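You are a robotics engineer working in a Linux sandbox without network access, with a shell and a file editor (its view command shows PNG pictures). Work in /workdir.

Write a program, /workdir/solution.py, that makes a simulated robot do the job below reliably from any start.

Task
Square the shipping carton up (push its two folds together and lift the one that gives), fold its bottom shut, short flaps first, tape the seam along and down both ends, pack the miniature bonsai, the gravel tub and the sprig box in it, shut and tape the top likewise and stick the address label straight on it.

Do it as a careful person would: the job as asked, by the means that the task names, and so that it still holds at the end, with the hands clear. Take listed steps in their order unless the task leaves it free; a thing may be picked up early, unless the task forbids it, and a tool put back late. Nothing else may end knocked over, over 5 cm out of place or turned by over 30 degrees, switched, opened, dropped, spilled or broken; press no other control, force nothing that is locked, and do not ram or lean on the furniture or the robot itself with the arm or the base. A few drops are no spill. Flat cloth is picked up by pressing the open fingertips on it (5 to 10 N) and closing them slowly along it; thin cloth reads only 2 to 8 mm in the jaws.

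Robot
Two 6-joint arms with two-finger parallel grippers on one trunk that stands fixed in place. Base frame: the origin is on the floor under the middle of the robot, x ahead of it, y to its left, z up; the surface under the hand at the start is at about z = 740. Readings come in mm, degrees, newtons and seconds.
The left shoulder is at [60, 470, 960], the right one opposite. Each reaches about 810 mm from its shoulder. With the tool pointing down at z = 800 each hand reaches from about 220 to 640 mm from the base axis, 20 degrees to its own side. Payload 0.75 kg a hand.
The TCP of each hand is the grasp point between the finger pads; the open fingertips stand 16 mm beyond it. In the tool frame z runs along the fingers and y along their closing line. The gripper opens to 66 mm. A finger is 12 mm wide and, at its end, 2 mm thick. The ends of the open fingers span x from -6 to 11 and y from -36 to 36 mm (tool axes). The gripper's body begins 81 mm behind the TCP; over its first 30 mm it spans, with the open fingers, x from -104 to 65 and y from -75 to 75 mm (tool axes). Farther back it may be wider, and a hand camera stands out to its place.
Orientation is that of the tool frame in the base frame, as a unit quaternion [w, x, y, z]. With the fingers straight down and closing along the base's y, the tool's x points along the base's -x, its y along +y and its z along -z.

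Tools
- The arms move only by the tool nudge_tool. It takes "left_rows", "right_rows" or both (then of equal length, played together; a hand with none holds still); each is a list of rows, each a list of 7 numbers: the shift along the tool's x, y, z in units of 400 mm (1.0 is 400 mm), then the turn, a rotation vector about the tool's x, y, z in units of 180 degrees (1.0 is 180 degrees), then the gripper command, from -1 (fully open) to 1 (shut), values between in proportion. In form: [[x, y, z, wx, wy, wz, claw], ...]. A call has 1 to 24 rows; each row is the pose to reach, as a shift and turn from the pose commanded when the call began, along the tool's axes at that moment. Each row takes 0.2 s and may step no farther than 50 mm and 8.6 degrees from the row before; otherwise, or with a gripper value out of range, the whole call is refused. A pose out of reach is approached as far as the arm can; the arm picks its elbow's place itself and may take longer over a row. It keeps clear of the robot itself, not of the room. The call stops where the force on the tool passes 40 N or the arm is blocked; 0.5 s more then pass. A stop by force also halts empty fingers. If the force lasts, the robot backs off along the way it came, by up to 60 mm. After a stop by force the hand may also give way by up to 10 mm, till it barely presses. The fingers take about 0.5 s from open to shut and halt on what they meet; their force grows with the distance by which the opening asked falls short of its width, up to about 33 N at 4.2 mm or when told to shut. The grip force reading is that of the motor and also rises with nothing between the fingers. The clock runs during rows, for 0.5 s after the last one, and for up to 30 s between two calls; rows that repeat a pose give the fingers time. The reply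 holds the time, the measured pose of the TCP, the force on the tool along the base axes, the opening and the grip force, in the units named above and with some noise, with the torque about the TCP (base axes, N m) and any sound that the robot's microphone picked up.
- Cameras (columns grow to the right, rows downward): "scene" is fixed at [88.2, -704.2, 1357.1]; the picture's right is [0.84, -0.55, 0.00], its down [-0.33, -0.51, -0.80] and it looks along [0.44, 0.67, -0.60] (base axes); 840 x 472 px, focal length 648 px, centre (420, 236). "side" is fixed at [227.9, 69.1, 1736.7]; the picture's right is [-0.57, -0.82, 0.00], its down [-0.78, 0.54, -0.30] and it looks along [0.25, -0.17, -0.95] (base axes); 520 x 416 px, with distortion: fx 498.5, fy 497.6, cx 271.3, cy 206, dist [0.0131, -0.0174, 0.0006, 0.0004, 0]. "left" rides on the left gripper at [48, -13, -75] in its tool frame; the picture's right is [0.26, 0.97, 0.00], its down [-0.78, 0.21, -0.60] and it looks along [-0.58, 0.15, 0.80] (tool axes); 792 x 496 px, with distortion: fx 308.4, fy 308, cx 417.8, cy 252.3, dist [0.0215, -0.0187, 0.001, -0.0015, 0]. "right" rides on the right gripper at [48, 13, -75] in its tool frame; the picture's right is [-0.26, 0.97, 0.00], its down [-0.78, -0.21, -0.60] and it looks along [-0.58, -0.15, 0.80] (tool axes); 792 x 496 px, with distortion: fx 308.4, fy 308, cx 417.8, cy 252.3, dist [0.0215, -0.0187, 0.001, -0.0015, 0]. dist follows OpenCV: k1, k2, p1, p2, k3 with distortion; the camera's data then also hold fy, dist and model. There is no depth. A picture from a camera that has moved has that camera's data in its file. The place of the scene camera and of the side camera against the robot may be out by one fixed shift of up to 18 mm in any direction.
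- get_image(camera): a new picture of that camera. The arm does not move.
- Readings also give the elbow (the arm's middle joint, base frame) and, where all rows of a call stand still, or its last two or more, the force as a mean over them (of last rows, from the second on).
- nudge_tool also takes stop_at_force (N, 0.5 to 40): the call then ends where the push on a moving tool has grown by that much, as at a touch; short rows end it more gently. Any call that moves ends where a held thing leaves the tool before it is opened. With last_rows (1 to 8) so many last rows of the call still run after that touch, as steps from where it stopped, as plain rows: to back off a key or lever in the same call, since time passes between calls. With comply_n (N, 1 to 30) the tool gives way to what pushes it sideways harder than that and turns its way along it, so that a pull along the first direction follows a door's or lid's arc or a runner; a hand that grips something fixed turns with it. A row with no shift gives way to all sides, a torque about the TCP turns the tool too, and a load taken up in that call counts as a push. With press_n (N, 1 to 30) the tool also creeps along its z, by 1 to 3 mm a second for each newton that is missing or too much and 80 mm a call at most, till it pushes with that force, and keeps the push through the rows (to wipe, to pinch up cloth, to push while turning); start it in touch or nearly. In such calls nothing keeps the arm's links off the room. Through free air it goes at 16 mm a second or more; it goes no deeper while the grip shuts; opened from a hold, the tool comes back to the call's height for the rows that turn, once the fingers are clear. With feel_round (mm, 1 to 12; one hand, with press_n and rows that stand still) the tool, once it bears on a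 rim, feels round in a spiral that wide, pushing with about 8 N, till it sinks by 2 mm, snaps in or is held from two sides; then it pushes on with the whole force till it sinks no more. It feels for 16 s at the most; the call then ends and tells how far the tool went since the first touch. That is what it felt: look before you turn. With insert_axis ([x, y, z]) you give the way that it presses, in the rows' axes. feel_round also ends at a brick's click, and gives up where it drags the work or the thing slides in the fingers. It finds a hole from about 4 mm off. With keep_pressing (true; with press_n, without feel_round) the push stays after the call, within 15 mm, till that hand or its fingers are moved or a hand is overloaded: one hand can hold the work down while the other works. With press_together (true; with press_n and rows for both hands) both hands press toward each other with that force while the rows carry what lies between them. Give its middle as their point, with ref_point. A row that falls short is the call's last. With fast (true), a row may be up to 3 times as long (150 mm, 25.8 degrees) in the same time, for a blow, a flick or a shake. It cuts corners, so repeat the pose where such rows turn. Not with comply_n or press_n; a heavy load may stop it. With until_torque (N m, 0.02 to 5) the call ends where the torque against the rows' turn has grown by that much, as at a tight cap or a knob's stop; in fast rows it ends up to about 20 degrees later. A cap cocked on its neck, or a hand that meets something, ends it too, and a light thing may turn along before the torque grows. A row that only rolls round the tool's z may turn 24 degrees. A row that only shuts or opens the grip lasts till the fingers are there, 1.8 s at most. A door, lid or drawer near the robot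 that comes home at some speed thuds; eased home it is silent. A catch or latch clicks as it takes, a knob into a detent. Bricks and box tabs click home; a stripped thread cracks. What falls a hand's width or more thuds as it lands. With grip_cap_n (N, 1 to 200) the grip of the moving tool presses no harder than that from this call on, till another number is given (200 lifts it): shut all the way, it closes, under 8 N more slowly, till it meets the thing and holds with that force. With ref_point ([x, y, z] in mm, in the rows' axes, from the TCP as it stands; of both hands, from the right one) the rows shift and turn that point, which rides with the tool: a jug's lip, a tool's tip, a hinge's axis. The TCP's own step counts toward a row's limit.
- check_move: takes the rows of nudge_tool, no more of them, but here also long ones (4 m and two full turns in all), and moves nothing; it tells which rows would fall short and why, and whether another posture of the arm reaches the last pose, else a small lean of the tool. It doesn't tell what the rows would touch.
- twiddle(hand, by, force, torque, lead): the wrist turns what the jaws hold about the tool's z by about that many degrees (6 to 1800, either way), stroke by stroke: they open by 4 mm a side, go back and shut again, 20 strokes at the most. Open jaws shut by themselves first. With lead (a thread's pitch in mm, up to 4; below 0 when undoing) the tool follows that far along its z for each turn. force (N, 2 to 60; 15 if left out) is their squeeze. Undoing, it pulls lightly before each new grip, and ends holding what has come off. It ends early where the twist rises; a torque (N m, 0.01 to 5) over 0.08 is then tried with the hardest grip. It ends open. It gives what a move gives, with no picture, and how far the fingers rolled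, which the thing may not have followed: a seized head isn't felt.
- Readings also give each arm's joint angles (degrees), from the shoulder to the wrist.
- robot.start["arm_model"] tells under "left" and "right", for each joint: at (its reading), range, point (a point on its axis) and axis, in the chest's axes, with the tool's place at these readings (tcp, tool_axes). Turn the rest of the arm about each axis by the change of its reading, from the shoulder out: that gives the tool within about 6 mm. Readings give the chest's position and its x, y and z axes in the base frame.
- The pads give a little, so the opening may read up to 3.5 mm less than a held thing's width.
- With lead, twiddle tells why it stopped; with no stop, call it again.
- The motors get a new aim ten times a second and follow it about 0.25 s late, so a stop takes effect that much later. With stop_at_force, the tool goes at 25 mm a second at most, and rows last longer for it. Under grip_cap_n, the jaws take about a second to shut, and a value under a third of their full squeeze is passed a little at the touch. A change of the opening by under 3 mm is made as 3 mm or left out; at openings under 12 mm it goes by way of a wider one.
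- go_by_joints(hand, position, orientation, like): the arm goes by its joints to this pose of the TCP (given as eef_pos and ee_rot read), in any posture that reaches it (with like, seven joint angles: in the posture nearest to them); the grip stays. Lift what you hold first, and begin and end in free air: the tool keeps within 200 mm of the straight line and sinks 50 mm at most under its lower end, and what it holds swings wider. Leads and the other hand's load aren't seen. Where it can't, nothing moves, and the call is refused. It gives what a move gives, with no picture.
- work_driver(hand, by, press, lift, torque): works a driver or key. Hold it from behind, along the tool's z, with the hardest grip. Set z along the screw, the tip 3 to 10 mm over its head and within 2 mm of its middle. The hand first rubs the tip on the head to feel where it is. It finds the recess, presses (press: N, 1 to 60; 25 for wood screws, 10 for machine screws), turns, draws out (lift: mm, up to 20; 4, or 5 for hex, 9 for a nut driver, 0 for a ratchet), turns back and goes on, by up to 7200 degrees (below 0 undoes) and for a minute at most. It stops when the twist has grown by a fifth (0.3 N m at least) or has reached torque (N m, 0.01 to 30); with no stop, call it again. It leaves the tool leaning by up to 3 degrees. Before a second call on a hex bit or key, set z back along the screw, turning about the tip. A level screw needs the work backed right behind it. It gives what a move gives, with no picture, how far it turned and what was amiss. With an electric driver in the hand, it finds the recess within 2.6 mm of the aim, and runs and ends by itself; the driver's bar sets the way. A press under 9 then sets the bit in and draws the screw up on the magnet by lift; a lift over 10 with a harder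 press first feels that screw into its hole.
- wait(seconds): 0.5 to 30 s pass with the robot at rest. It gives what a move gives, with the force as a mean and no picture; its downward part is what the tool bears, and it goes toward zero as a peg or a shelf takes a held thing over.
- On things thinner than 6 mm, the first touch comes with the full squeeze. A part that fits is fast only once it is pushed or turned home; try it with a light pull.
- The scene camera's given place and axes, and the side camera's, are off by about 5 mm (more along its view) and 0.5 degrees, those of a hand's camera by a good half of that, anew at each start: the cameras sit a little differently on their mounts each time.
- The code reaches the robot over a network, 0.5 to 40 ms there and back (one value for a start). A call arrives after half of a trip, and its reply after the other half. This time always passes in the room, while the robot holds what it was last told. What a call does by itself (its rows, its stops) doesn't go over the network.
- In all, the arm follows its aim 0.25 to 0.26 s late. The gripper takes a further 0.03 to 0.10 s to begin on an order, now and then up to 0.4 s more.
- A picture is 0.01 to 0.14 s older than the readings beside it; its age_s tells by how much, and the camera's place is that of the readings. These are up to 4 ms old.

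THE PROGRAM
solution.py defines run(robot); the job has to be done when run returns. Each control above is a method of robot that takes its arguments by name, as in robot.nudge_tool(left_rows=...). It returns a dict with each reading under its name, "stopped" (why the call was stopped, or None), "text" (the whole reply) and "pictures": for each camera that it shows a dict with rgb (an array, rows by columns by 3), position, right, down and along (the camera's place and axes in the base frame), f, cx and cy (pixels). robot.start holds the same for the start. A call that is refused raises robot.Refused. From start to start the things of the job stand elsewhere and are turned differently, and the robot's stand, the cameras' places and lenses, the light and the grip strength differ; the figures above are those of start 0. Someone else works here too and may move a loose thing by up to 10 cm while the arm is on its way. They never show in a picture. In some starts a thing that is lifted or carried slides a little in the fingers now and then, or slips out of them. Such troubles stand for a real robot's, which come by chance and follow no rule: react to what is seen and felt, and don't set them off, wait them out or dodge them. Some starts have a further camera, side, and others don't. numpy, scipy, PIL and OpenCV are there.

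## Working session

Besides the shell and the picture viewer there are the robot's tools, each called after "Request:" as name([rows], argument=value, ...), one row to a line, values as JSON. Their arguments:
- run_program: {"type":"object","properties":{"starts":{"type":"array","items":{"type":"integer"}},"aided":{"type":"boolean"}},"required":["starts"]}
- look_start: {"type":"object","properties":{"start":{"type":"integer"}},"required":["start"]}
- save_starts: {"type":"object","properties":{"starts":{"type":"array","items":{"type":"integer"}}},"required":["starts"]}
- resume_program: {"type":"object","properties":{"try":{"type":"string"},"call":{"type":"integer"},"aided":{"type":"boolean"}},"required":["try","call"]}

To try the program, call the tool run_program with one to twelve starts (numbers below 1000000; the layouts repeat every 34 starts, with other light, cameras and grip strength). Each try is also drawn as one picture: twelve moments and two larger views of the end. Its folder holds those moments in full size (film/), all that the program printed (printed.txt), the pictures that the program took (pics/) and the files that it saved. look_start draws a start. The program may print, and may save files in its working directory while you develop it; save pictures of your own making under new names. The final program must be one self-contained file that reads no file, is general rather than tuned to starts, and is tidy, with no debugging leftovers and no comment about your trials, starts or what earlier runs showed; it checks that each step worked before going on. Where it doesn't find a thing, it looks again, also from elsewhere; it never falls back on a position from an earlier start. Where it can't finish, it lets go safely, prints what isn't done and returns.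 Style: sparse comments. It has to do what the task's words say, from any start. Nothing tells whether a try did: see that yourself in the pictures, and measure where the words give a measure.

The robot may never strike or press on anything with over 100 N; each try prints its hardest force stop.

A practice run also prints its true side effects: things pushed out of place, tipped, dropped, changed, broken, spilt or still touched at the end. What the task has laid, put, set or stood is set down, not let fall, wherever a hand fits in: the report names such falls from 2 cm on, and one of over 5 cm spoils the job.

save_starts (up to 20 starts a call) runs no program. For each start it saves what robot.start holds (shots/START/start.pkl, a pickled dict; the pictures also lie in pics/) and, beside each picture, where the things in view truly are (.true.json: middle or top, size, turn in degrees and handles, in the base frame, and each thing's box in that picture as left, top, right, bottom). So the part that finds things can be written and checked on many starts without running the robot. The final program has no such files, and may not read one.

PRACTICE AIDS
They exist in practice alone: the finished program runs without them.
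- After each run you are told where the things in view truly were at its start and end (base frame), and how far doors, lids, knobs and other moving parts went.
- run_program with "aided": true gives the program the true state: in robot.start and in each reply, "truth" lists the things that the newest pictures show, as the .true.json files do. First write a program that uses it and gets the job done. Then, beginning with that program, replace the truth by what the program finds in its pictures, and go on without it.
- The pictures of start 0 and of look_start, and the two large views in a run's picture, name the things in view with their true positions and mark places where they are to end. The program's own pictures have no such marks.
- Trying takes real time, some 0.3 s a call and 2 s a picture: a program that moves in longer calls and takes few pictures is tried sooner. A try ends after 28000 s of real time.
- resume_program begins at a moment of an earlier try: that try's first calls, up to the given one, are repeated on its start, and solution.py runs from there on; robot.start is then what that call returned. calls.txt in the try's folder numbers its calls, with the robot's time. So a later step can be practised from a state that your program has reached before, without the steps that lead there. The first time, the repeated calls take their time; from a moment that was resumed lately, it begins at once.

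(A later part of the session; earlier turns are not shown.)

```bash
cd /workdir && cat src/c_see.py
```

```text
#: Seeing
def camera_axes(picture):
    u,_,v=np.linalg.svd(np.array([picture['right'],picture['down'],picture['along']],float).T)
    return u@v
def ramp(x,low,high): return np.clip((x-low)/(high-low),0,1)
def colour_is(kind,colours):
    """How well balanced colours (log red/green, log green/blue, log brightness) suit a kind of surface."""
    a,b,light=np.moveaxis(colours,-1,0)
    if kind=='table': return ramp(-a,.12,.22)*ramp(-np.abs(b),-.3,-.2)
    if kind=='solid': return 1-colour_is('table',colours)
    if kind=='card': return ramp(a+b,.16,.3)*ramp(a,-.02,.06)*ramp(b-.4*a,-.1,0)
    if kind=='red': return ramp(a,.4,.6)*ramp(-np.abs(b),-.45,-.33)
    if kind=='green': return ramp(-a,.15,.3)*ramp(b,.22,.4)
    if kind=='purple': return ramp(a,0,.12)*ramp(-b,.12,.28)
    if kind=='white': return ramp(-np.hypot(a,b),-.24,-.14)*ramp(light,-.1,.15)
    return ramp(-np.hypot(a,b),-.26,-.16)*ramp(-light,.35,.6)

class View:
    """A picture with balanced colours, the true place of its camera and the arms as they stood."""
    def __init__(self,rig,name,picture):
        self.name=name; self.screens=(); self.given=(np.array(picture['position'],float),camera_axes(picture))
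        self.focal=np.array([picture['f'],picture.get('fy',picture['f'])]); self.centre=np.array([picture['cx'],picture['cy']])-.5
        self.dist=np.array(picture.get('dist',[0]*5),float); self.rgb=cv2.GaussianBlur(picture['rgb'].astype(np.float32),(0,0),.7)
        balls=[arm_balls(arm.hand,arm.q,arm.opening) for arm in rig.arms.values()]
        self.balls=np.vstack([np.c_[centres[0],radii] for centres,radii in balls])
        if name=='scene': self.place(rig.scene_error)
        else:
            arm=rig[name]; self.lens=arm.lens; R=self.given[1]@arm.lens[1].T
            self.angles=arm.refined(arm.angles,self.given[0]-R@arm.lens[0],R); self.place(arm.error)
        self.balls=self.balls[norm(self.balls[:,:3]-self.p,axis=1)>self.balls[:,3]+12]
        self.balance(rig.tints)
    def balance(self,tints):
        """Takes out the camera's colour cast and exposure by the look of the table."""
        logs=np.log(self.rgb+8); self.colours=np.dstack([logs[...,0]-logs[...,1],logs[...,1]-logs[...,2],logs.mean(2)])
        points=patch(320,700,-500,440,TABLE,12)[None]; uv=self.pixels(points); colours=self.sample(self.colours,uv)
        teal=self.shows(points)&(colours[...,0]<-.18)&(np.abs(colours[...,1])<.25)&(colours[...,2]>4)
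        unclipped=colours[teal&(self.sample(self.rgb,uv).max(2)<235)]; count,tint=tints.get(self.name,(40,np.zeros(2)))
        if len(unclipped)>max(count,.6*teal.sum()): tint=np.median(unclipped[:,:2],0)-[-.36,.03]; tints[self.name]=(len(unclipped),tint)
        self.colours-=np.float32([*tint,np.median(colours[teal][:,2]) if teal.sum()>30 else 5])
    def place(self,error):
        if self.name=='scene': self.p,self.R=self.given[0]+error[:3],spin(error[3:])@self.given[1]
        else:
            p,R=mounted(self.name,error[12:],*fk(self.name,self.angles+error[:6])); self.p,self.R=p+R@(self.lens[0]+error[6:9]),R@spin(error[9:12])@self.lens[1]
    def pixels(self,points):
        local=(points-self.p)@self.R; x,y=np.moveaxis(np.clip(local[...,:2]/np.maximum(local[...,2:],1),-4,4),-1,0)
        k=self.dist; r2=np.minimum(x*x+y*y,3.2); radial=1+r2*(k[0]+r2*(k[1]+r2*k[4]))
        bent=[x*radial+2*k[2]*x*y+k[3]*(r2+2*x*x),y*radial+k[2]*(r2+2*y*y)+2*k[3]*x*y]
        return np.stack(bent,-1)*self.focal+self.centre
    def shows(self,points):
        """Whether points lie within the picture and not behind an arm or a screen."""
        uv=self.pixels(points); rays=points-self.p; depth=norm(rays,axis=-1,keepdims=True); to_balls=self.balls[:,:3]-self.p; along=rays@to_balls.T/depth
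        hidden=((to_balls**2).sum(1)-along**2<self.balls[:,3]**2)&(along>0)&(along<depth+self.balls[:,3])
        shown=(rays@self.R[:,2]>15)&(uv>3).all(-1)&(uv<np.array(self.rgb.shape[1::-1])-4).all(-1)&~hidden.any(-1)
        for planes in self.screens: shown[shown]=entry(self.p,rays[shown],planes)>.97
        return shown
    def over_table(self,points):
        """Whether points surely have the table as their background."""
        rays=points-self.p; x,y,_=(self.p+rays*(TABLE-self.p[2])/np.minimum(rays[:,2:],-1e-6)).T
        return (x>330)&(x<900)&(y>-650)&(y<390)
    def past(self,carton):
        """This view, for things that the carton may hide."""
        view=copy(self); view.screens=[faces(board) for _,board in carton.parts()] if carton else()
        return view
    def sample(self,image,uv): return cv2.remap(image,uv.astype(np.float32),None,cv2.INTER_LINEAR,borderMode=cv2.BORDER_REPLICATE)
    def votes(self,kind,points):
        """+1 where a grid of points shows that kind of surface, -1 where it shows another, 0 where it is hidden."""
        colours=self.sample(self.colours,self.pixels(points)); known=self.shows(points)*(1 if kind=='dark' else 1-colour_is('dark',colours))
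        return (2*colour_is(kind,colours)-1)*known,known

def slab(corner,a,b,c): ring=corner+np.array([a*0,a,a+b,b]); return np.array([ring,ring+c])
def brick(low,high): low=np.array(low,float); return slab(low,*np.diag(high-low))
def drum(x,y,z0,z1,r0,r1=None,n=20):
    angles=np.arange(n)*360/n
    return np.array([np.c_[x+r*cos(angles),y+r*sin(angles),np.full(n,z)] for z,r in((z0,r0),(z1,r1 or r0))])
def bar(x0,x1,y,z,half_width,half_height,radius):
    angles=np.arange(15,360,30); ring=np.c_[cos(angles),sin(angles)]; ring=np.sign(ring)*(np.array([half_width,half_height])-radius)+radius*ring+(y,z)
    return np.array([np.c_[np.full(12,x),ring] for x in(x0,x1)])
def placed(parts,p,R): return [(kind,prism@R.T+p) for kind,prism in parts]
def faces(prism):
    """Outward normals and offsets of a prism's sides and two caps."""
    ring=prism[0]; cap=cross(ring[1]-ring[0],ring[2]-ring[1]); points=np.vstack([ring,prism[:,0]])
    normals=unit(np.vstack([cross(np.roll(ring,-1,0)-ring,prism[1]-ring),cap,cap]))
    normals*=np.sign(((points-prism.mean((0,1)))*normals).sum(1))[:,None]
    return normals,(normals*points).sum(1)
def entry(eye,rays,planes):
    """Where along each ray a convex body begins; infinite if the ray misses it."""
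    slope=rays@planes[0].T+1e-9; t=(planes[1]-planes[0]@eye)/slope
    near,far=np.where(slope<0,t,0).max(1),np.where(slope>0,t,np.inf).min(1)
    return np.where(near<far,near,np.inf)
def corners(parts): return np.vstack([prism.reshape(-1,3) for _,prism in parts])
def outline(view,parts,step):
    """Points on the visible outline of the parts, as weights on their corners, with outward directions and kinds."""
    points=corners(parts); planes=[faces(prism) for _,prism in parts]; rows=[]; first=0
    for number,(kind,prism) in enumerate(parts):
        n=prism.shape[1]; front=planes[number][0]@view.p>planes[number][1]
        for i in range(n if kind else 0):
            j=(i+1)%n
            for a,b,face in((i,j,n),(n+i,n+j,n+1),(j,n+j,j)):
                if front[i]!=front[face]:
                    count=int(norm(points[first+a]-points[first+b])/step+.5); rows+=[(first+a,first+b,(k+.5)/count,number) for k in range(count)]
        first+=2*n
    a,b,t,owner=np.array(rows).reshape(-1,4).T; a,b,owner=a.astype(int),b.astype(int),owner.astype(int); index=np.arange(len(t))
    weights=np.zeros((len(t),len(points))); weights[index,a]=1-t; weights[index,b]=t
    on=weights@points; rays=on-view.p; along=unit(points[b]-points[a]); out=unit(cross(along,rays))
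    out*=np.sign(((on-np.array([prism.mean((0,1)) for _,prism in parts])[owner])*out).sum(1))[:,None]
    margin=out*norm(rays,axis=1,keepdims=True)*4/view.focal[0]; kinds=np.array([kind for kind,_ in parts])[owner]; keep=view.shows(on)&view.shows(on+margin)
    probes=np.vstack([rays+margin*t for t in(.12,.5,1)])
    for (kind,_),body in zip(parts,planes):
        keep&=entry(view.p,probes,body).reshape(3,-1).min(0)>np.where((kinds==kind)|(kinds=='solid'),9,1)
    uv=view.pixels(on); normal=unit((view.pixels(on+along)-uv)[:,::-1]*[1,-1]+1e-9)
    normal*=np.sign(((view.pixels(on+out)-uv)*normal).sum(1))[:,None]
    return weights[keep],uv[keep],normal[keep],kinds[keep]
def edges(view,parts,reach,step):
    """Where the picture shows the parts' outline, searched up to reach pixels to either side."""
    weights,uv,normal,kinds=outline(view,parts,step)
    if not len(uv): return weights,uv,normal,0
    offsets=np.arange(-reach-4,reach+4.1,.5); line=uv[:,None]+normal[:,None]*offsets[:,None]; colours=view.sample(view.colours,line); rgb=view.sample(view.rgb,line)
    inside=np.zeros(line.shape[:2]); dark=colour_is('dark',colours)*np.isin(kinds,('card','solid'))[:,None]
    for kind in set(kinds): inside[kinds==kind]=colour_is(kind,colours[kinds==kind])
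    inside*=1-dark; outside=(1-inside)*(1-dark); slope=norm(rgb[:,9:-7]-rgb[:,7:-9],axis=2)
    gate=np.maximum(inside[:,3:-13],inside[:,:-16])*np.minimum(outside[:,13:-3],outside[:,16:])
    peak=np.pad((slope[:,1:-1]>=slope[:,:-2])&(slope[:,1:-1]>=slope[:,2:]),((0,0),(1,1)))
    score=peak*(gate>.4)*(slope>4)*np.sqrt(slope)*gate/(1+(offsets[8:-8]/reach)**2); k=score.argmax(1); found=score.max(1)>0
    before,at,after=(slope[np.arange(len(k)),np.clip(k+i,0,slope.shape[1]-1)] for i in(-1,0,1))
    shift=offsets[8:-8][k]+.25*(before-after)/np.minimum(before-2*at+after,-1e-6)
    vague=(dark.max(1)>.5)|(inside[:,-6:].mean(1)>.5)&~view.over_table(weights@corners(parts))
    return weights[found],(uv+normal*shift[:,None])[found],normal[found],(found|~vague).sum()
def solve(errors,x,guess,spread,scale,groups=None):
    """Robust least squares near a guess. Each group of errors may share a small shift of its picture."""
    J=np.stack([(errors(x+step)-errors(x-step))*5 for step in np.eye(len(x))*.1],1); e=errors(x); prior=1/np.asarray(spread,float)**2; start=x-guess
    if groups is not None: J=np.c_[J,groups]; prior=np.r_[prior,[1.5]*groups.shape[1]]; start=np.r_[start,np.zeros(groups.shape[1])]
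    step=np.zeros(len(prior))
    for width in scale*np.array([3,2,1.4,1,1,1]):
        weight=.25/(1+((e+J@step)/width)**2)**2; H=J.T@(J*weight[:,None])+np.diag(prior)
        step=-np.linalg.solve(H,J.T@(weight*e)+prior*start)
    return x+step[:len(x)],e+J@step,np.sqrt(np.diag(np.linalg.inv(H)))[:len(x)]
def fit(views,shape,guess,spread,reaches=(24,12,6,4),step=7.):
    """Fits the numbers of a shape to its outline. Returns them, the share of outline confirmed, and their uncertainty."""
    x=guess=np.array(guess,float)
    for reach in reaches:
        seen=[edges(view,shape(x),reach,step) for view in views]; total=sum(s[3] for s in seen)
        if sum(len(s[1]) for s in seen)<10: return guess,0.,np.array(spread,float)
        def errors(x):
            points=corners(shape(x))
            return np.concatenate([((view.pixels(weights@points)-uv)*normal).sum(1) for view,(weights,uv,normal,_) in zip(views,seen)])
        groups=np.vstack([np.kron(np.eye(len(views))[k],s[2]) for k,s in enumerate(seen)])
        x,left,doubt=solve(errors,x,guess,spread,max(1.5,reach/3),groups)
    close=np.concatenate([np.maximum(2,1.8*view.focal[0]/norm(s[0]@corners(shape(x))-view.p,axis=1)) for view,s in zip(views,seen)])
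    return x,(np.abs(left)<close).sum()/total,doubt
def search(views,marks,low,high,heads,cell=5.,taken=()):
    """Best place and heading on the table for marks (kind, points on the thing), with the share of votes for it."""
    size=int(max(np.hypot(*points[:,:2].T).max() for _,points in marks)/cell)+1
    X,Y=np.meshgrid(*(np.arange(a-size*cell,b+(size+1)*cell,cell) for a,b in zip(low,high))); layers=[]
    for kind,points in marks:
        heights=np.round(points[:,2]/6)*6
        for z in set(heights):
            votes,known=np.sum([view.votes(kind,np.dstack([X,Y,X*0+TABLE+z])) for view in views],0)
            layers.append(((votes/(known+.5)).astype(np.float32),points[heights==z]))
    best=(-np.inf,None); barred=sum(block_gap(thing,np.dstack([X,Y,X*0+TABLE+9])[size:-size,size:-size])<10 for thing in taken)
    for head in heads:
        score=-1e4*barred
        for votes,points in layers:
            kernel=np.zeros((2*size+1,)*2,np.float32); i,j=(np.round(points@rz(head).T/cell).astype(int)+size).T[:2]; np.add.at(kernel,(j,i),1)
            score=score+cv2.matchTemplate(votes,kernel,cv2.TM_CCORR)
        j,i=np.unravel_index(score.argmax(),score.shape); share=score[j,i]/sum(len(points) for _,points in marks)
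        if share>best[0]: best=(share,np.array([low[0]+i*cell,low[1]+j*cell,head]))
    return best[::-1]
def patch(x0,x1,y0,y1,z,step=10):
    return np.array([(x,y,z) for x in np.linspace(x0,x1,int((x1-x0)/step)+1) for y in np.linspace(y0,y1,int((y1-y0)/step)+1)],float)

FLAPS=('left','right','front','back')
class Carton:
    """The carton's state. u runs along the seam, v across it and z along the tube; the flaps at +z are the ones worked on."""
    BOARD,FLAP,TOP=3.5,76.3,57.2
    def __init__(self,x,y,head,shear=90.,lying=False,closed_below=False):
        self.x,self.y,self.head,self.shear,self.lying,self.closed_below=x,y,head,shear,lying,closed_below
        self.left=self.right=self.front=self.back=0.
    def but(self,**changes): other=copy(self); vars(other).update(changes); return other
    def toward(self,goal,t): return self.but(**{key:getattr(self,key)*(1-t)+getattr(goal,key)*t for key in('x','y','head','shear')})
    @property
    def d(self): return level(self.head)
    @property
    def v(self): return level(self.head+90)
    @property
    def mid(self): return np.array([self.x,self.y,TABLE+(self.TOP if self.closed_below else 131.5)])
    def at(self,u,v,z):
        """A point from the standing carton's middle, or from the table under the lying carton's lower wall."""
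        return np.array([self.x,self.y,TABLE if self.lying else self.mid[2]])+self.d*u+self.v*v+UP*z
    def wall(self,name):
        """Middle, outward and lengthwise direction, length and hinge height of a wall of the standing carton."""
        slant=level(self.head+self.shear); sign=-1 if name in('left','front') else 1
        if name in('left','right'): middle,out,along,length,hinge=self.d*110,level(self.head+self.shear-90),slant,150,51.8
        else: middle,out,along,length,hinge=slant*75,self.v,self.d,220,55.7
        return self.mid+sign*(middle+out*self.BOARD/2),sign*out,along,length,hinge
    def flap(self,name,angle,radius,off=0.,along=0.):
        middle,out,way,_,hinge=self.wall(name)
        return middle+UP*hinge+radius*(UP*cos(angle)-out*sin(angle))+off*(out*cos(angle)+UP*sin(angle))+way*along
    def parts(self):
        boards=[]
        for name in FLAPS:
            middle,out,along,length,hinge=self.wall(name); width=length-(7 if length<200 else 5)
            boards.append(slab(middle-along*length/2-out*self.BOARD/2-UP*hinge,along*length,UP*2*hinge,out*self.BOARD))
            for up,angle in((UP,getattr(self,name)),(-UP,90*self.closed_below)):
                way,thick=up*cos(angle)-out*sin(angle),(out*cos(angle)+up*sin(angle))*self.BOARD
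                boards.append(slab(middle+up*hinge-along*width/2-thick/2,along*width,way*self.FLAP,thick))
        boards=np.array(boards)
        if self.lying: boards=(boards-self.mid)@spin(self.d*90).T+self.at(75*cos(self.shear),0,self.BOARD+75*sin(self.shear))
        return [('card',board) for board in boards]
    def block(self):
        points=corners(self.parts()); local=(points-points.mean(0))@rz(self.head)
        return block(points.mean(0),self.head,(local.min(0),local.max(0)))
    def marks(self):
        t=np.array(list(product((.08,.36,.64,.92),repeat=2))); boards=[board.mean(0) for _,board in self.but(x=0,y=0,head=0).parts()]
        return [('card',np.vstack([b[0]+t[:,:1]*(b[1]-b[0])+t[:,1:]*(b[3]-b[0]) for b in boards])-UP*TABLE)]
    def fitted(self,views,reaches,spreads):
        def state(x): return self.but(**dict(zip(spreads,x)))
        x,share,doubt=fit(views,lambda x:state(x).parts(),[getattr(self,key) for key in spreads],list(spreads.values()),reaches)
        return state(x),share,max(doubt[0],doubt[1],2*doubt[2])
    def support(self,views):
        """How much more of the outline is found than missed."""
        parts=self.parts()
        return sum(2*len(found)-expected for _,found,_,expected in(edges(view,parts,5,7.) for view in views))
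    def matched(self,views,loose=(),place=25,shear=3):
        """The state that the views show, the share of its outline confirmed and its uncertainty. Only loose flaps may have moved."""
        spreads={'x':place,'y':place,'head':place/3,'shear':shear}; state=self.fitted(views,(24,12,6),spreads)[0]
        for name in loose:
            change=max((change for change in range(-110,111,5) if -35<getattr(self,name)+change<96),key=lambda change:state.but(**{name:getattr(self,name)+change}).support(views)-abs(change)**.5*1.5)
            state=state.but(**{name:getattr(self,name)+change})
        state,share,doubt=state.fitted(views,(8,5,4),{**spreads,**dict.fromkeys(FLAPS*(not self.lying),2)})
        return state.but(**{name:getattr(self,name) for name in FLAPS if name not in loose}),share,doubt
    def sought(self,views,reach):
        middle=np.array([self.x,self.y]); (x,y,head),_=search(views,self.marks(),middle-reach,middle+reach,self.head+np.arange(-45,46,5),8)
        return self.but(x=x,y=y,head=head)
```

```bash
cd /workdir && cat src/e_plan.py src/f_clear.py
```

```text
#: Choosing where and how to work
ENOUGH=10.
def easiest(rig,hand,path_of,styles,gap=0,skip=('carton','table'),enough=ENOUGH):
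    """The rating of the first style whose path is comfortable, or else of the best one, and that style."""
    best=(-np.inf,None)
    for style in styles:
        best=max(best,(rig.rate(hand,path_of(style),gap,skip,enough),style),key=lambda option:option[0])
        if best[0]>=enough: break
    return best
class Move:
    """A hand's part in a step: its path for a state of the carton, the styles to choose from and its finger gap."""
    def __init__(self,hand,path,styles=((),),gap=0,skip=()): self.hand,self.path,self.styles,self.gap,self.skip=hand,path,styles,gap,skip
    def best(self,rig,carton): return easiest(rig,self.hand,lambda style:self.path(carton,style),self.styles,self.gap,('carton','table',*self.skip))
def room_for(rig,carton):
    points=np.vstack([carton.marks()[0][1]@rz(carton.head).T+spot((carton.x,carton.y)),corners(carton.parts())])
    return min(block_gap(thing,points).min()-10 for name,thing in rig.things.items() if name!='carton')
def footing(rig,carton):
    """Room between the carton and other things, or between its base and the table's edge."""
    base=corners(carton.parts()); base=base[base[:,2]<TABLE+20]; overhang=85 if carton.lying else 30 if carton.closed_below else 12
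    return min(room_for(rig,carton),(base[:,0]-np.polyval(rig.edge,base[:,1])).min()+overhang)
class Sweep:
    """The room that the carton itself needs while it changes its shape."""
    def __init__(self,*changes): self.changes=changes
    def best(self,rig,carton): return min(room_for(rig,carton.but(**change)) for change in self.changes),None
def station(rig,moves,like,xs,ys,heads,attainable=lambda carton:True):
    """The place for the carton, near the given one, from which the hands make their moves most comfortably."""
    def cost(carton): return np.hypot(carton.x-like.x,carton.y-like.y)/40+abs(carton.head-like.head)/8+5*(carton is not like)
    best=(-30,None); moves=list(moves)
    for carton in sorted([like,*(like.but(x=x,y=y,head=head) for x,y,head in product(xs,ys,heads))],key=cost):
        if ENOUGH-cost(carton)<=best[0]: break
        score=min(ENOUGH,footing(rig,carton))-cost(carton)
        for k,move in enumerate(moves):
            if score<=best[0]: break
            score=min(score,move.best(rig,carton)[0]-cost(carton))
            if score<=best[0]: moves.insert(0,moves.pop(k))
        if score>best[0] and (carton is like or attainable(carton)): best=(score,carton)
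    if best[1] is None: raise Trouble('there is no room for the carton')
    DBG('station',best[1],footing(rig,best[1]),[move.best(rig,best[1])[0] for move in moves])
    return best[1]
def apart(a,b): return np.hypot(a.x-b.x,a.y-b.y)+3*abs(a.head-b.head)
def go(rig,hand,path,gap):
    """Travels to the start of a path, after sending the other hand away if that is in the way."""
    Q=postures(hand,path)[1]
    if Q is not None and not rig[OTHER[hand]].held and rig.clearance(hand,Q[:1],gap,tuple(rig.things))<20: rest(rig,OTHER[hand])
    rig.travel(hand,path[0],gap,path[1:])
def approach(rig,*moves):
    """Brings the hands to the start of their moves and looks again. Returns the carton and each move's style."""
    for attempt in range(5):
        before=rig.carton; styles=[move.best(rig,before)[1] for move in moves]
        for move,style in zip(moves,styles): go(rig,move.hand,move.path(before,style),move.gap)
        rig.settle(*(move.hand for move in moves),tolerance=2.5,tries=1)
        try: track(rig,(),place=3,shear=2)
        except Trouble:
            if attempt<2: track(rig); continue
        if apart(before,rig.carton)<30: return rig.carton,*styles
    raise Trouble('the carton does not stay in one place')
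def above(pose,height): return pose[0]+UP*height,*pose[1:]

#: Making room
PACKING={'sprig box':(0,36,20),'gravel tub':(21,58,0),'bonsai':(2,34,0)}
CARRYING={'sprig box':24,'gravel tub':45,'bonsai':28}
GYRATION=100.
WIDTH={'sprig box':50,'gravel tub':52,'bonsai':52}
def grasp_pose(place,style,back=0.):
    turn,lean,height,offset=style; head=place[2]+turn; R=orient(head,90+lean)
    return spot(place,height)+level(head)*offset-R[:,2]*back,R
def grasp_styles(hand,name,place,packing=False):
    """Ways to take an item (turn, lean, height, offset), the most natural first."""
    natural=bearing(spot(place)-shoulder(hand))-place[2]
    turns=sorted((0,180) if name=='sprig box' else range(0,360,20),key=lambda turn:abs(wrap(turn-natural)))
    ways=[(lean,CARRYING[name],offset) for offset in((0,24,-24) if name=='sprig box' else(0,)) for lean in(0,-20,20,-35,35,-48,48)]
    return [(turn,*way) for way in([PACKING[name]] if packing else ways) for turn in turns]
def best_grasp(rig,hand,name,place,packing=False):
    return easiest(rig,hand,lambda style:[grasp_pose(place,style,back) for back in(95,0)],grasp_styles(hand,name,place,packing),66,(name,'table'))
def carrying(place,goal,style,lift):
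    n=int(max(norm((goal-place)[:2])/35,abs(goal[2]-place[2])/7))+2
    return [above(grasp_pose(place+(goal-place)*t,style),lift) for t in np.linspace(0,1,n)]
def take(rig,hand,name,plan):
    """Takes hold of an item. plan gives the style, and whatever goes with it, for the item's place; that is returned."""
    for _ in range(4):
        place=rig.places[name]; planned=plan(place); style=planned[0]
        go(rig,hand,[grasp_pose(place,style,back) for back in(95,0)],66); rig.settle(hand,tolerance=2,tries=1)
        if not locate(rig,rig.look(hand,'scene'),name,place): find(rig,name,(hand,))
        elif norm(rig.places[name]-place)<15: break
    else: raise Trouble(f'the {name} does not stay in one place')
    place=rig.places[name]; DBG('take',name,place,TRUE(name),style); rig.move(hand,*grasp_pose(place,style,60)); rig.move(hand,*grasp_pose(place,style),step=15); rig.settle(hand,tolerance=1.5)
    rig.grip([hand],0,6,10); DBG('opening',rig[hand].opening)
    if not -12<rig[hand].opening-WIDTH[name]<8: rig.grip([hand],66); raise Trouble(f'the {name} was missed')
    del rig.things[name]; rig[hand].hold(name,(0,0,25,45)); rig[hand].exert(UP); rig[hand].taken_at=rig[hand].aim
    return planned
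def set_down(rig,hand,pose):
    rig.move(hand,*above(pose,4),step=15); rig[hand].exert(); rig.move(hand,*above(pose,-2))
    if rig[hand].miss[2]>12: raise Trouble(f'the {rig[hand].held} does not go down')
    rig.grip([hand],66); rig[hand].hold(None)
def put_back(rig,hand):
    name,pose=rig[hand].held,rig[hand].taken_at
    rig.travel(hand,above(pose,110),None,[pose]); set_down(rig,hand,pose); note(rig,name,rig.places[name]); rig.withdraw(**{hand:-pose[1][:,2]*70})
def parking_line(rig): return min(310,rig.ground[:,1].max()-30)
def parking(rig,hand,name,place):
    """The style of grasp, a good place out of the way and the height for carrying an item there. The right hand only passes items on."""
    others=[thing for other,thing in rig.things.items() if other!=name]; radius=norm(THINGS[name].bounds[0][1][:2]); skip=(name,'table')
    def room(points): return np.min([block_gap(thing,points) for thing in others],0)
    line=parking_line(rig) if hand=='left' else 70; points=rig.ground[(room(rig.ground+UP*9)>radius+8)&(rig.ground[:,1]>=line-70)]
    cost=norm(points-spot(place),axis=1)+6*np.maximum(80-room(points+UP*9),0)+5*np.maximum(line-points[:,1],0)*(hand=='left')
    least=min(5,best_grasp(rig,hand,name,place)[0])
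    styles=[style for style in grasp_styles(hand,name,place) if rig.rate(hand,[grasp_pose(place,style,back) for back in(95,0)],66,skip)>=least][:3]
    for point,turn in product(points[np.argsort(cost)[:120]],(0,30,-30,60,-60)):
        lift=20 if room(np.linspace(spot(place,20),point+UP*20,20))[2:].min()>=radius else 105
        swing=bearing(point-shoulder(hand))-bearing(spot(place)-shoulder(hand)); goal=np.array([*point[:2],place[2]+swing+turn])
        for style in styles:
            path=carrying(place,goal,style,lift)
            if rig.rate(hand,path[::3]+[grasp_pose(goal,style,back) for back in(0,70)],66,skip)>=least-2 and best_grasp(rig,'left',name,goal,hand=='left')[0]>=7: return style,goal,lift
    raise Trouble(f'there is no place for the {name}')
def make_room(rig):
    """Moves the items to the left, away from where the carton is worked on."""
    parked=[]
    for _ in range(8):
        names=[name for name in ITEMS if name in rig.things and (name not in parked and rig.places[name][1]<parking_line(rig)-15 or best_grasp(rig,'left',name,rig.places[name],True)[0]<3)]
        if not names: return
        hand,name=max(product(HANDS,sorted(names,key=lambda name:-rig.places[name][1])),key=lambda job:min(1,best_grasp(rig,*job,rig.places[job[1]])[0]))
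        style,goal,lift=take(rig,hand,name,lambda place:parking(rig,hand,name,place))
        path=carrying(rig.places[name],goal,style,lift); rig.move(hand,*path[0],step=20); rig.play({hand:path}); set_down(rig,hand,grasp_pose(goal,style))
        note(rig,name,goal); rig.move(hand,*grasp_pose(goal,style,70),step=25); parked+=[name]*(hand=='left'); DBG('parked',name,goal,lift)
    raise Trouble('the items are still in the way')
def shoved(carton,side,length,turn,t=1.):
    """The flat carton part way through a push along one of its axes."""
    head=carton.head+turn*t; x,y,_=carton.at(75,0,0)+level(carton.head+side+turn*t/2)*length*t-level(head)*75
    return carton.but(x=x,y=y,head=head)
def shoving(carton,side,length,turn,style):
    """Open fingertips push an edge, as far off its middle as the turn calls for."""
    def pose(t,back=0.):
        now=shoved(carton,side,length,turn,t); head=now.head+side; depth=(136 if side%180 else 188)+back
        return by_tip(now.at(75,0,4.5)-level(head)*depth-level(head+90)*GYRATION**2*np.radians(turn)/length,orient(head,*style))
    return [above(pose(0,14),55),pose(0,14),*(pose(t) for t in np.linspace(0,1,int(length/12)+3)),pose(1,14),above(pose(1,14),55)]
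def shove_plans(carton,goal):
    """Sequences of one or two pushes (side, length, turn) that bring the flat carton to its goal, best first."""
    way=goal.at(75,0,0)-carton.at(75,0,0); wanted=goal.head-carton.head; plans=[]
    for side,corner,share in product((0,90,180,270),(90,-90),(1,.5,0)):
        sides,turns=(side,side+corner),(wanted*share,wanted*(1-share)); state=carton; plan=[]
        lengths=np.linalg.solve(np.array([level(carton.head+sides[k]+(turns[0]+wanted*k)/2)[:2] for k in(0,1)]).T,way[:2])
        for push,length,turn in zip(sides,lengths,turns):
            plan=plan+[(push,max(length,8,GYRATION**2*np.radians(abs(turn))/(135 if push%180 else 85)),turn)]; state=shoved(state,*plan[-1])
            if apart(state,goal)<min(16,apart(carton,goal)-6): plans.append((apart(state,goal)+8*len(plan),plan))
    return [plan for _,plan in sorted(plans)]
def shover(rig,carton,push):
    """The move for a push, if a hand can make it and the carton meets nothing on its way."""
    if min(footing(rig,shoved(carton,*push,t)) for t in(.3,.6,1))<min(0,footing(rig,carton)): return None
    moves=(Move(hand,lambda carton,style:shoving(carton,*push,style)[::2],list(product((80,65,95,50,110),(0,180))),66) for hand in HANDS[::-1])
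    return next((move for move in moves if move.best(rig,carton)[0]>=2),None)
def first_push(rig,goal):
    """The first push of a feasible way to the goal, and its move."""
    for push,*later in shove_plans(rig.carton,goal):
        move=shover(rig,rig.carton,push)
        if move and(not later or shover(rig,shoved(rig.carton,*push),later[0])): return push,move
def shove(rig,push,move):
    hand=move.hand; carton,style=approach(rig,move); path=shoving(carton,*push,style); DBG('shove',hand,push,style,shoved(carton,*push))
    rig.move(hand,*path[1],step=25); rig.settle(hand,tolerance=2); rig.play({hand:path[2:-2]}); rig.settle(hand,tolerance=2,tries=2)
    rig.play({hand:path[-2:]}); expect(rig,shoved(carton,*push)); track(rig,(hand,))
```

```bash
cd /workdir && cat src/g_flaps.py src/h_square.py
```

```text
#: Folding the flaps
BENT=31.
def ledge_pose(carton,hand,roll,angle,up=0.):
    """Level fingers on the top edge of the short flap on the hand's side."""
    R=orient(carton.head+90+90*SIDE[hand],angle/5,roll*SIDE[hand]); upward=unit(UP-R[:,2]*R[2,2])
    return by_tip(carton.flap(hand,angle,carton.FLAP)+R[:,2]*21+upward*11.2+UP*up,R)
def poke_pose(carton,hand,roll,angle,off=5.):
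    """Shut fingertips on the face of the short flap on the hand's side."""
    out=carton.wall(hand)[1]; lean=np.interp(angle,[15,100,135,165],[36,26,15,5]); R=frame(-UP*cos(lean)-out*sin(lean),out)@rz(roll*SIDE[hand]-90)
    return by_tip(carton.flap(hand,angle,np.interp(angle,[50,100,150],[60,45,40]),off,-30*(hand=='right')),R)
def crease_pose(carton,name,roll,angle,back=0.):
    """The left hand pinching the end of a long flap."""
    upward=UP*cos(angle)-carton.wall(name)[1]*sin(angle); R=frame(carton.d*cos(15)-upward*sin(15),cross(upward,carton.d))@rz(roll)
    return carton.flap(name,angle,57,0,-84)-R[:,2]*back,R
def ledge_move(hand): return Move(hand,lambda carton,roll:[ledge_pose(carton,hand,roll,*at) for at in((0,40),(0,0),(60,0))],(90,-90))
def poke_move(hand):
    def path(carton,roll):
        first=max(15,getattr(carton,hand)-11)
        return [above(poke_pose(carton,hand,roll,first,20),45),*(poke_pose(carton,hand,roll,a) for a in np.linspace(first,150,3))]
    return Move(hand,path,(-60,-90,-120,120,90,60))
def crease_move(name,goal=None):
    def path(carton,roll):
        first=getattr(carton,name); last=carton.toward(goal or carton,1)
        return [crease_pose(carton,name,roll,first,65),*(crease_pose(carton.toward(last,t),name,roll,first) for t in(0,.33,.66)),*(crease_pose(last,name,roll,*at) for at in((first,0),(35,0),(70,0),(40,65)))]
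    return Move('left',path,(0,180),40)
def carry_move(start): return Move('left',lambda carton,roll:crease_move('front',carton).path(start,roll),(0,180),40)
FLAP_MOVES=[*map(ledge_move,HANDS),*map(poke_move,HANDS),crease_move('back'),crease_move('front')]
def pinch(rig,hands):
    rig.grip(hands,0); DBG('pinch',[rig[hand].opening for hand in hands])
    for hand in hands: rig[hand].held='carton'
    if min(rig[hand].opening for hand in hands)<1: raise Trouble('a flap was missed')
def start_short_flaps(rig):
    """Presses the upright short flaps down by their top edges, which does not skew the carton."""
    for _ in range(3):
        hands=[hand for hand in HANDS if getattr(rig.carton,hand)<17]
        if not hands: return
        carton,*rolls=approach(rig,*map(ledge_move,HANDS))
        def at(angle,up): return {hand:ledge_pose(carton,hand,roll,angle,up) for hand,roll in zip(HANDS,rolls)}
        rig.move_both(at(0,6)); rig.settle(*HANDS)
        for angle in(0,8,16,26,40,60): rig.move_both(at(angle,-5 if angle else -2),4)
        DBG_LOOK('edge'); rig.play({hand:[at(*step)[hand] for step in((50,4),(40,4),(30,4),(20,4),(10,40))] for hand in HANDS})
        expect(rig,carton.but(left=26,right=26)); track(rig,loose=HANDS)
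    raise Trouble('the short flaps did not bend')
def fold_short_flaps(rig):
    """Overbends the short flaps. The right hand then keeps its flap down, as the contents do not let that one go far."""
    start_short_flaps(rig); hands=HANDS; most={'left':150,'right':110 if rig.carton.closed_below else 150}
    for attempt in range(3):
        carton,*rolls=approach(rig,*map(poke_move,hands)); rolls=dict(zip(hands,rolls)); first={hand:max(15,getattr(carton,hand)-11) for hand in hands}
        def arc(hand,start,end): return [poke_pose(carton,hand,rolls[hand],a) for a in np.linspace(start,end,8)]
        rig.move_both({hand:poke_pose(carton,hand,rolls[hand],first[hand],20) for hand in hands}); rig.settle(*hands)
        for start,end in((15,60),(60,100),(100,150)):
            for hand in hands: rig[hand].exert(carton.wall(hand)[1]*2*(end>100)-UP*2*(end>60))
            rig.play({hand:arc(hand,*np.clip([start,end],first[hand],most[hand])) for hand in hands})
        DBG_LOOK('over'); rig.wait(15+7*attempt); rig['left'].exert(); rig['right'].exert(-UP*2); rig['right'].held='carton'
        rig.play({hand:arc(hand,most[hand]-5,70 if hand=='left' else 94) for hand in hands}); rig.withdraw(left=UP*110-carton.d*20)
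        expect(rig,carton.but(left=86,right=94)); hands=('left',)
        if track(rig,hands,hands).left>82: return
    if rig.carton.left<76: raise Trouble('the left short flap does not stay down')
def pinch_flap(rig,name,goal=None):
    """Pinches the end of a long flap and, given a goal, carries the carton there. Returns the hand's roll."""
    goal=goal and goal.but(shear=rig.carton.shear); carton,roll=approach(rig,crease_move(name,goal)); angle=getattr(carton,name)
    rig.move('left',*crease_pose(carton,name,roll,angle,50)); rig.settle('left'); rig.move('left',*crease_pose(carton,name,roll,angle),step=15); rig.settle('left'); pinch(rig,['left'])
    if goal:
        rig.play({'left':[crease_pose(carton.toward(goal,t),name,roll,angle) for t in np.linspace(0,1,int(apart(carton,goal)/18)+2)[1:]]})
        expect(rig,carton.toward(goal,1)); rig.settle('left')
    return roll
def free_flap(rig,name,roll,angle):
    rig.grip(['left'],24); rig['left'].hold(None); rig.move('left',*crease_pose(rig.carton,name,roll,angle,65),step=15)
    expect(rig,rig.carton.but(**{name:angle})); return getattr(track(rig,('left',),(name,)),name)
def within_reach(rig,moves,place):
    """Carries the open carton to its place if it has come to stand where the moves cannot be made."""
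    if min(move.best(rig,rig.carton)[0] for move in moves)>-3 or rig.carton.front>70: return
    goal=place(rig); name=max(('front','back'),key=lambda name:crease_move(name,goal).best(rig,rig.carton)[0])
    if apart(goal,rig.carton)>25: free_flap(rig,name,pinch_flap(rig,name,goal),getattr(rig.carton,name))
def crease(rig,name,goal=None):
    """Bends a long flap inward until it stays half shut; first it may carry the carton by that flap."""
    for attempt in range(3):
        roll=pinch_flap(rig,name,None if attempt else goal); carton,left=rig.carton,rig['left']; angles=np.linspace(getattr(carton,name),70+4*attempt,4)
        def arc(start,end): return {'left':[crease_pose(carton,name,roll,a) for a in np.linspace(start,end,7)[1:]]}
        for start,end in zip(angles,angles[1:]): left.exert(-UP*8,cross(carton.wall(name)[1],UP)*(.6-.46*sin(end))); rig.play(arc(start,end))
        DBG_LOOK('creased'); rig.wait(15); left.exert(); rig.play(arc(end,40))
        if free_flap(rig,name,roll,40)>BENT: return
    raise Trouble(f'the {name} flap does not stay bent')
def hold_pose(carton,height):
    """The left hand's fingers lying along the seam, their undersides on the edges of the long flaps."""
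    R=orient(carton.head,15)
    return carton.at(-100,0,55.7+height)+R[:,2]*48-R[:,0]*25,R
def press_pose(carton,u,v,turn,down,up=0.):
    R=orient(carton.head+turn,down)
    return by_tip(carton.at(u,v,carton.TOP+1+up)-R[:,0]*6,R)
ASIDE=(-78,60,-56,48)
HOLD_MOVE=Move('left',lambda carton,_:[*(hold_pose(carton,height) for height in(100,50,0)),press_pose(carton,-55,0,0,45),press_pose(carton,*ASIDE)],gap=66)
def hold_shut(rig):
    """Gathers both long flaps under the left hand's fingers and keeps them down."""
    carton,_=approach(rig,HOLD_MOVE); left=rig['left']; force=0.
    rig.move('left',*hold_pose(carton,75)); rig.settle('left'); rig.move('left',*hold_pose(carton,53),step=8); left.held='carton'
    for _ in range(18):
        p,R=left.pose; height=(p-R[:,2]*48+R[:,0]*25-carton.mid)[2]-55.7; force=np.clip(force+left.miss[2]/left.give(UP),0,22); DBG('hold',height,force,MISS('left'))
        if height<5 or height<11 and force>9: break
        left.exert(-UP*force); gap=max(20,2*(69-np.sqrt(carton.FLAP**2-min(height,70)**2)))
        if gap<left.gap-3: rig.play({'left':[(*left.aim,width) for width in(*np.arange(left.gap,gap,-10)[1:],gap,gap)]})
        if height<43 and left.gap: rig.grip(['left'],0,2)
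        rig.play({'left':[hold_pose(carton,height-t*(7 if left.gap else 12)) for t in(.5,1)]})
    else: raise Trouble('the long flaps did not go down')
    left.exert(-UP*np.clip(force,6,10))
    for down,gap in((19,24),(45,30)): rig.move('left',*press_pose(carton,-55,0,0,down),gap)
    expect(rig,carton.but(left=90,right=90,front=90,back=90)); track(rig,('right',))

#: Squaring the carton up
def low_tip(R): return R[:,2]*TIP-np.sign(R[2,1])*R[:,1]*35
def pry_pose(carton,hand,style,inward=0.,up=0.):
    """The lower fingertip before the ledge of the lower flap (left) or before the fold that gives (right)."""
    turn,roll=style
    if hand=='right': R=orient(carton.head+163+turn,31,roll); return carton.at(274-inward,-112,up)-low_tip(R),R
    R=orient(carton.head+45+turn,33,roll)
    return carton.at(0,inward-142,up)-low_tip(R)-R[:,0]*6*np.sign(R[:,0]@carton.v),R
def backstop_pose(carton,style,back=0.):
    """The shut left hand at the fold that stays on the table."""
    turn,roll=style
    return by_tip(carton.at(-110-back,-turn,1.5),orient(carton.head+turn,41,roll))
def fold_pose(carton,shear,back=0.):
    """The open right hand behind the fold that gives."""
    return carton.at(121+150*cos(shear)+back,0,max(22.3,3.5+150*sin(shear))),orient(carton.head+180,80+24*ramp(shear,45,75),180)
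def shear_pose(carton,hand,style,back=0.,askew=0.):
    """A hand pinching a long flap of the standing carton near the end on its side."""
    turn,roll=style
    if hand=='right': p,R=carton.flap('front',0,62,0,72),orient(carton.head+180,55+turn,roll)
    else: p,R=carton.flap('back',0,64,0,-62),frame(orient(carton.head,53+turn)[:,2]-carton.v*askew,carton.v)@rz(roll)
    return p-R[:,2]*back,R
def raising(carton,goal,style,t,back=0.):
    """The left hand's pose while it stands the lying carton up at the goal."""
    upright=carton.but(lying=False).toward(goal.but(shear=carton.shear),t); p,R=shear_pose(upright,'left',style,back,.22*(1-t)); M=spin(upright.d*90*(1-t))
    lying=carton.at(75*cos(carton.shear),0,carton.BOARD+75*sin(carton.shear)); mid=lying+(goal.mid-lying)*t
    mid[2]=TABLE+132*sin(90*t)+(lying[2]-TABLE)*cos(90*t)+min(30*t,8)
    return mid+M@(p-upright.mid),M@R
PINCHES=list(product((0,-12,12),(0,180)))
PRY_MOVES=[Move('left',lambda carton,style:[pry_pose(carton,'left',style,*at) for at in((0,60),(0,0),(20,0))],list(product((0,-8),(90,-90))),66),
 Move('right',lambda carton,style:[pry_pose(carton,'right',style,*at) for at in((0,60),(0,0),(45,58))],list(product((0,15,30),(90,-90))),66)]
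PUSH_MOVES=[Move('left',lambda carton,style:[above(backstop_pose(carton,style,12),70),backstop_pose(carton,style,12),backstop_pose(carton,style)],list(product((0,15,25),(90,-90)))),
 Move('right',lambda carton,_:[above(fold_pose(carton,5,16),70),*(fold_pose(carton,shear) for shear in(5,50,98))],gap=66)]
def raise_move(goal): return Move('left',lambda carton,style:[raising(carton.but(shear=max(carton.shear,45)),goal,style,*at) for at in((0,55),(0,0),(.33,0),(.66,0),(1,0))],PINCHES,46)
def shear_move(hand): return Move(hand,lambda carton,style:[shear_pose(carton,hand,style,65),*(shear_pose(carton.but(shear=shear),hand,style) for shear in(carton.shear,148))],PINCHES,44)
def bench(rig,like,moves): return station(rig,moves,like,range(360,451,15),range(-30,91,15),range(-100,-69,5))
def shear_bench(rig): return bench(rig,Carton(385,15,-85,48),[Sweep(*({'shear':shear} for shear in(70,95,120,140))),*map(shear_move,HANDS),*(Move(m.hand,lambda carton,style,m=m:m.path(carton.but(shear=90),style),m.styles,m.gap) for m in FLAP_MOVES)])
def bring_flat(rig):
    """Pushes the flat carton to where both hands can open it."""
    moves=[*PRY_MOVES,*PUSH_MOVES,raise_move(shear_bench(rig))]
    for _ in range(6):
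        goal=station(rig,moves,rig.carton,range(420,556,15),range(-200,-19,15),range(-105,-69,5),lambda goal:first_push(rig,goal))
        if goal is rig.carton: return
        shove(rig,*first_push(rig,goal))
def pry(rig,entry):
    """Pins the lower layer and lifts the free fold, so that the walls keep enough of an angle to be pushed open."""
    carton,*styles=approach(rig,*PRY_MOVES); floor={hand:0. for hand in HANDS}
    def at(hand,inward,up): return pry_pose(carton,hand,styles[hand=='right'],inward,up+floor[hand])
    rig.move_both({h:at(h,0,12) for h in HANDS},25); rig.settle(*HANDS); rig.move_both({h:at(h,0,-7) for h in HANDS},5)
    floor={h:(rig[h].pose[0]+low_tip(rig[h].pose[1]))[2]-TABLE for h in HANDS}; DBG('floor',floor,MISS())
    rig.move('left',*at('left',0,entry),step=5); rig.settle('left',tolerance=.7); rig.move('left',*at('left',19,entry),step=4); DBG('in',MISS('left'))
    rig.move('left',*at('left',20,-2),step=3); DBG('pin',MISS('left')); rig.move('right',*at('right',0,-2)); rig.move('right',*at('right',24,-2),step=4); DBG('under',MISS('right'))
    rig.play({'right':[at('right',24+.8*min(a,12)+142*(1-cos(a)),138*sin(a)) for a in np.arange(1.5,24.1,1.5)]}); DBG_LOOK('lifted'); rig.wait(12)
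    rig.move('right',*at('right',38,25),step=6); rig.move('left',*at('left',20,7),step=5); rig.move('left',*at('left',-5,10),step=9)
    rig.move('right',*at('right',2,17),step=8); rig.move_both({h:at(h,0,60) for h in HANDS})
    expect(rig,carton.but(shear=4)); track(rig,('right',),shear=5)
def push_folds(rig):
    """Pushes the two folds together and follows the one that rises."""
    carton,style,_=approach(rig,*PUSH_MOVES); left,right=rig['left'],rig['right']
    rig.move_both({'left':backstop_pose(carton,style,12),'right':fold_pose(carton,5,16)},30); rig.settle(*HANDS,tolerance=1.5)
    rig.move_both({'left':backstop_pose(carton,style),'right':fold_pose(carton,5)},6); shear=5
    for goal,force in((7,3.5),(10,6),(15,7.5),(25,7.5),(45,5.5),(70,4),(98,4)):
        right.exert(-carton.d*force); left.exert(carton.d*min(force,6))
        rig.play({'left':[left.aim],'right':[fold_pose(carton,a) for a in np.linspace(shear,goal,(goal-shear)//3+3)[1:]]}); shear=goal; DBG_LOOK(goal)
        if norm(right.miss)>35: break
    else: rig.wait(5)
    left.exert(); right.exert()
    rig.play({'left':[left.aim],'right':[fold_pose(carton,a,(shear-a)*.3) for a in np.arange(shear,min(39,shear-6),-5)]})
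    rig.withdraw(left=UP*120-carton.d*20,right=UP*90+carton.d*40)
    expect(rig,carton.but(shear=shear/2)); track(rig,shear=20)
def open_tube(rig):
    for attempt in range(5):
        if rig.carton.shear>36: return
        if rig.carton.shear<25:
            bring_flat(rig)
            if rig.carton.shear<3.8 or attempt: pry(rig,(6,5,7,6,4.5)[attempt])
        if rig.carton.shear>3.5: push_folds(rig)
    if rig.carton.shear<=36: raise Trouble('the carton did not open')
def stand_up(rig):
    """Stands the tube on its top flaps."""
    if not rig.carton.lying: return
    open_tube(rig); goal=shear_bench(rig); rest(rig,'right'); carton,style=approach(rig,raise_move(goal))
    rig.move('left',*raising(carton,goal,style,0,42)); rig.settle('left'); rig.move('left',*raising(carton,goal,style,0),step=15); pinch(rig,['left'])
    rig.play({'left':[raising(carton,goal,style,t) for t in np.linspace(0,1,16)[1:]]}); rig.shift('left',-UP*8,step=4); rig.grip(['left'],44)
    expect(rig,goal.but(shear=carton.shear)); rig.move('left',*shear_pose(rig.carton,'left',style,65),step=20); rig['left'].held=None; track(rig,shear=6)
def square(rig):
    """Shears the tube past square, as far as its creases need to come back to a right angle."""
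    stand_up(rig); beyond=50.; goal=shear_bench(rig); within_reach(rig,map(shear_move,HANDS),shear_bench)
    for _ in range(5):
        if abs(rig.carton.shear-90)<3.5: return
        carton,*styles=approach(rig,*map(shear_move,HANDS)); way=np.sign(90-carton.shear)
        def poses(state,back=0.): return {h:shear_pose(state,h,style,back) for h,style in zip(HANDS,styles)}
        def sweep(start,end): rig.play({h:[poses(start.toward(end,t))[h] for t in np.linspace(0,1,int(abs(end.shear-start.shear)/5)+2)[1:]] for h in HANDS})
        rig.move_both(poses(carton,40)); rig.settle(*HANDS); rig.move_both(poses(carton),15); pinch(rig,HANDS); far,upright=goal.but(shear=90+way*beyond),goal.but(shear=90)
        sweep(carton,far); DBG_LOOK('sheared'); rig.wait(3); sweep(far,upright); rig.settle(*HANDS,tolerance=2,tries=2); rig.grip(HANDS,44); rig.move_both(poses(upright,65),20)
        for hand in HANDS: rig[hand].held=None
        expect(rig,upright); short=way*(90-track(rig,shear=10).shear); beyond=min(beyond+1.5*short,66) if short>0 else 42
    if abs(rig.carton.shear-90)>6: raise Trouble('the carton is not square')
```

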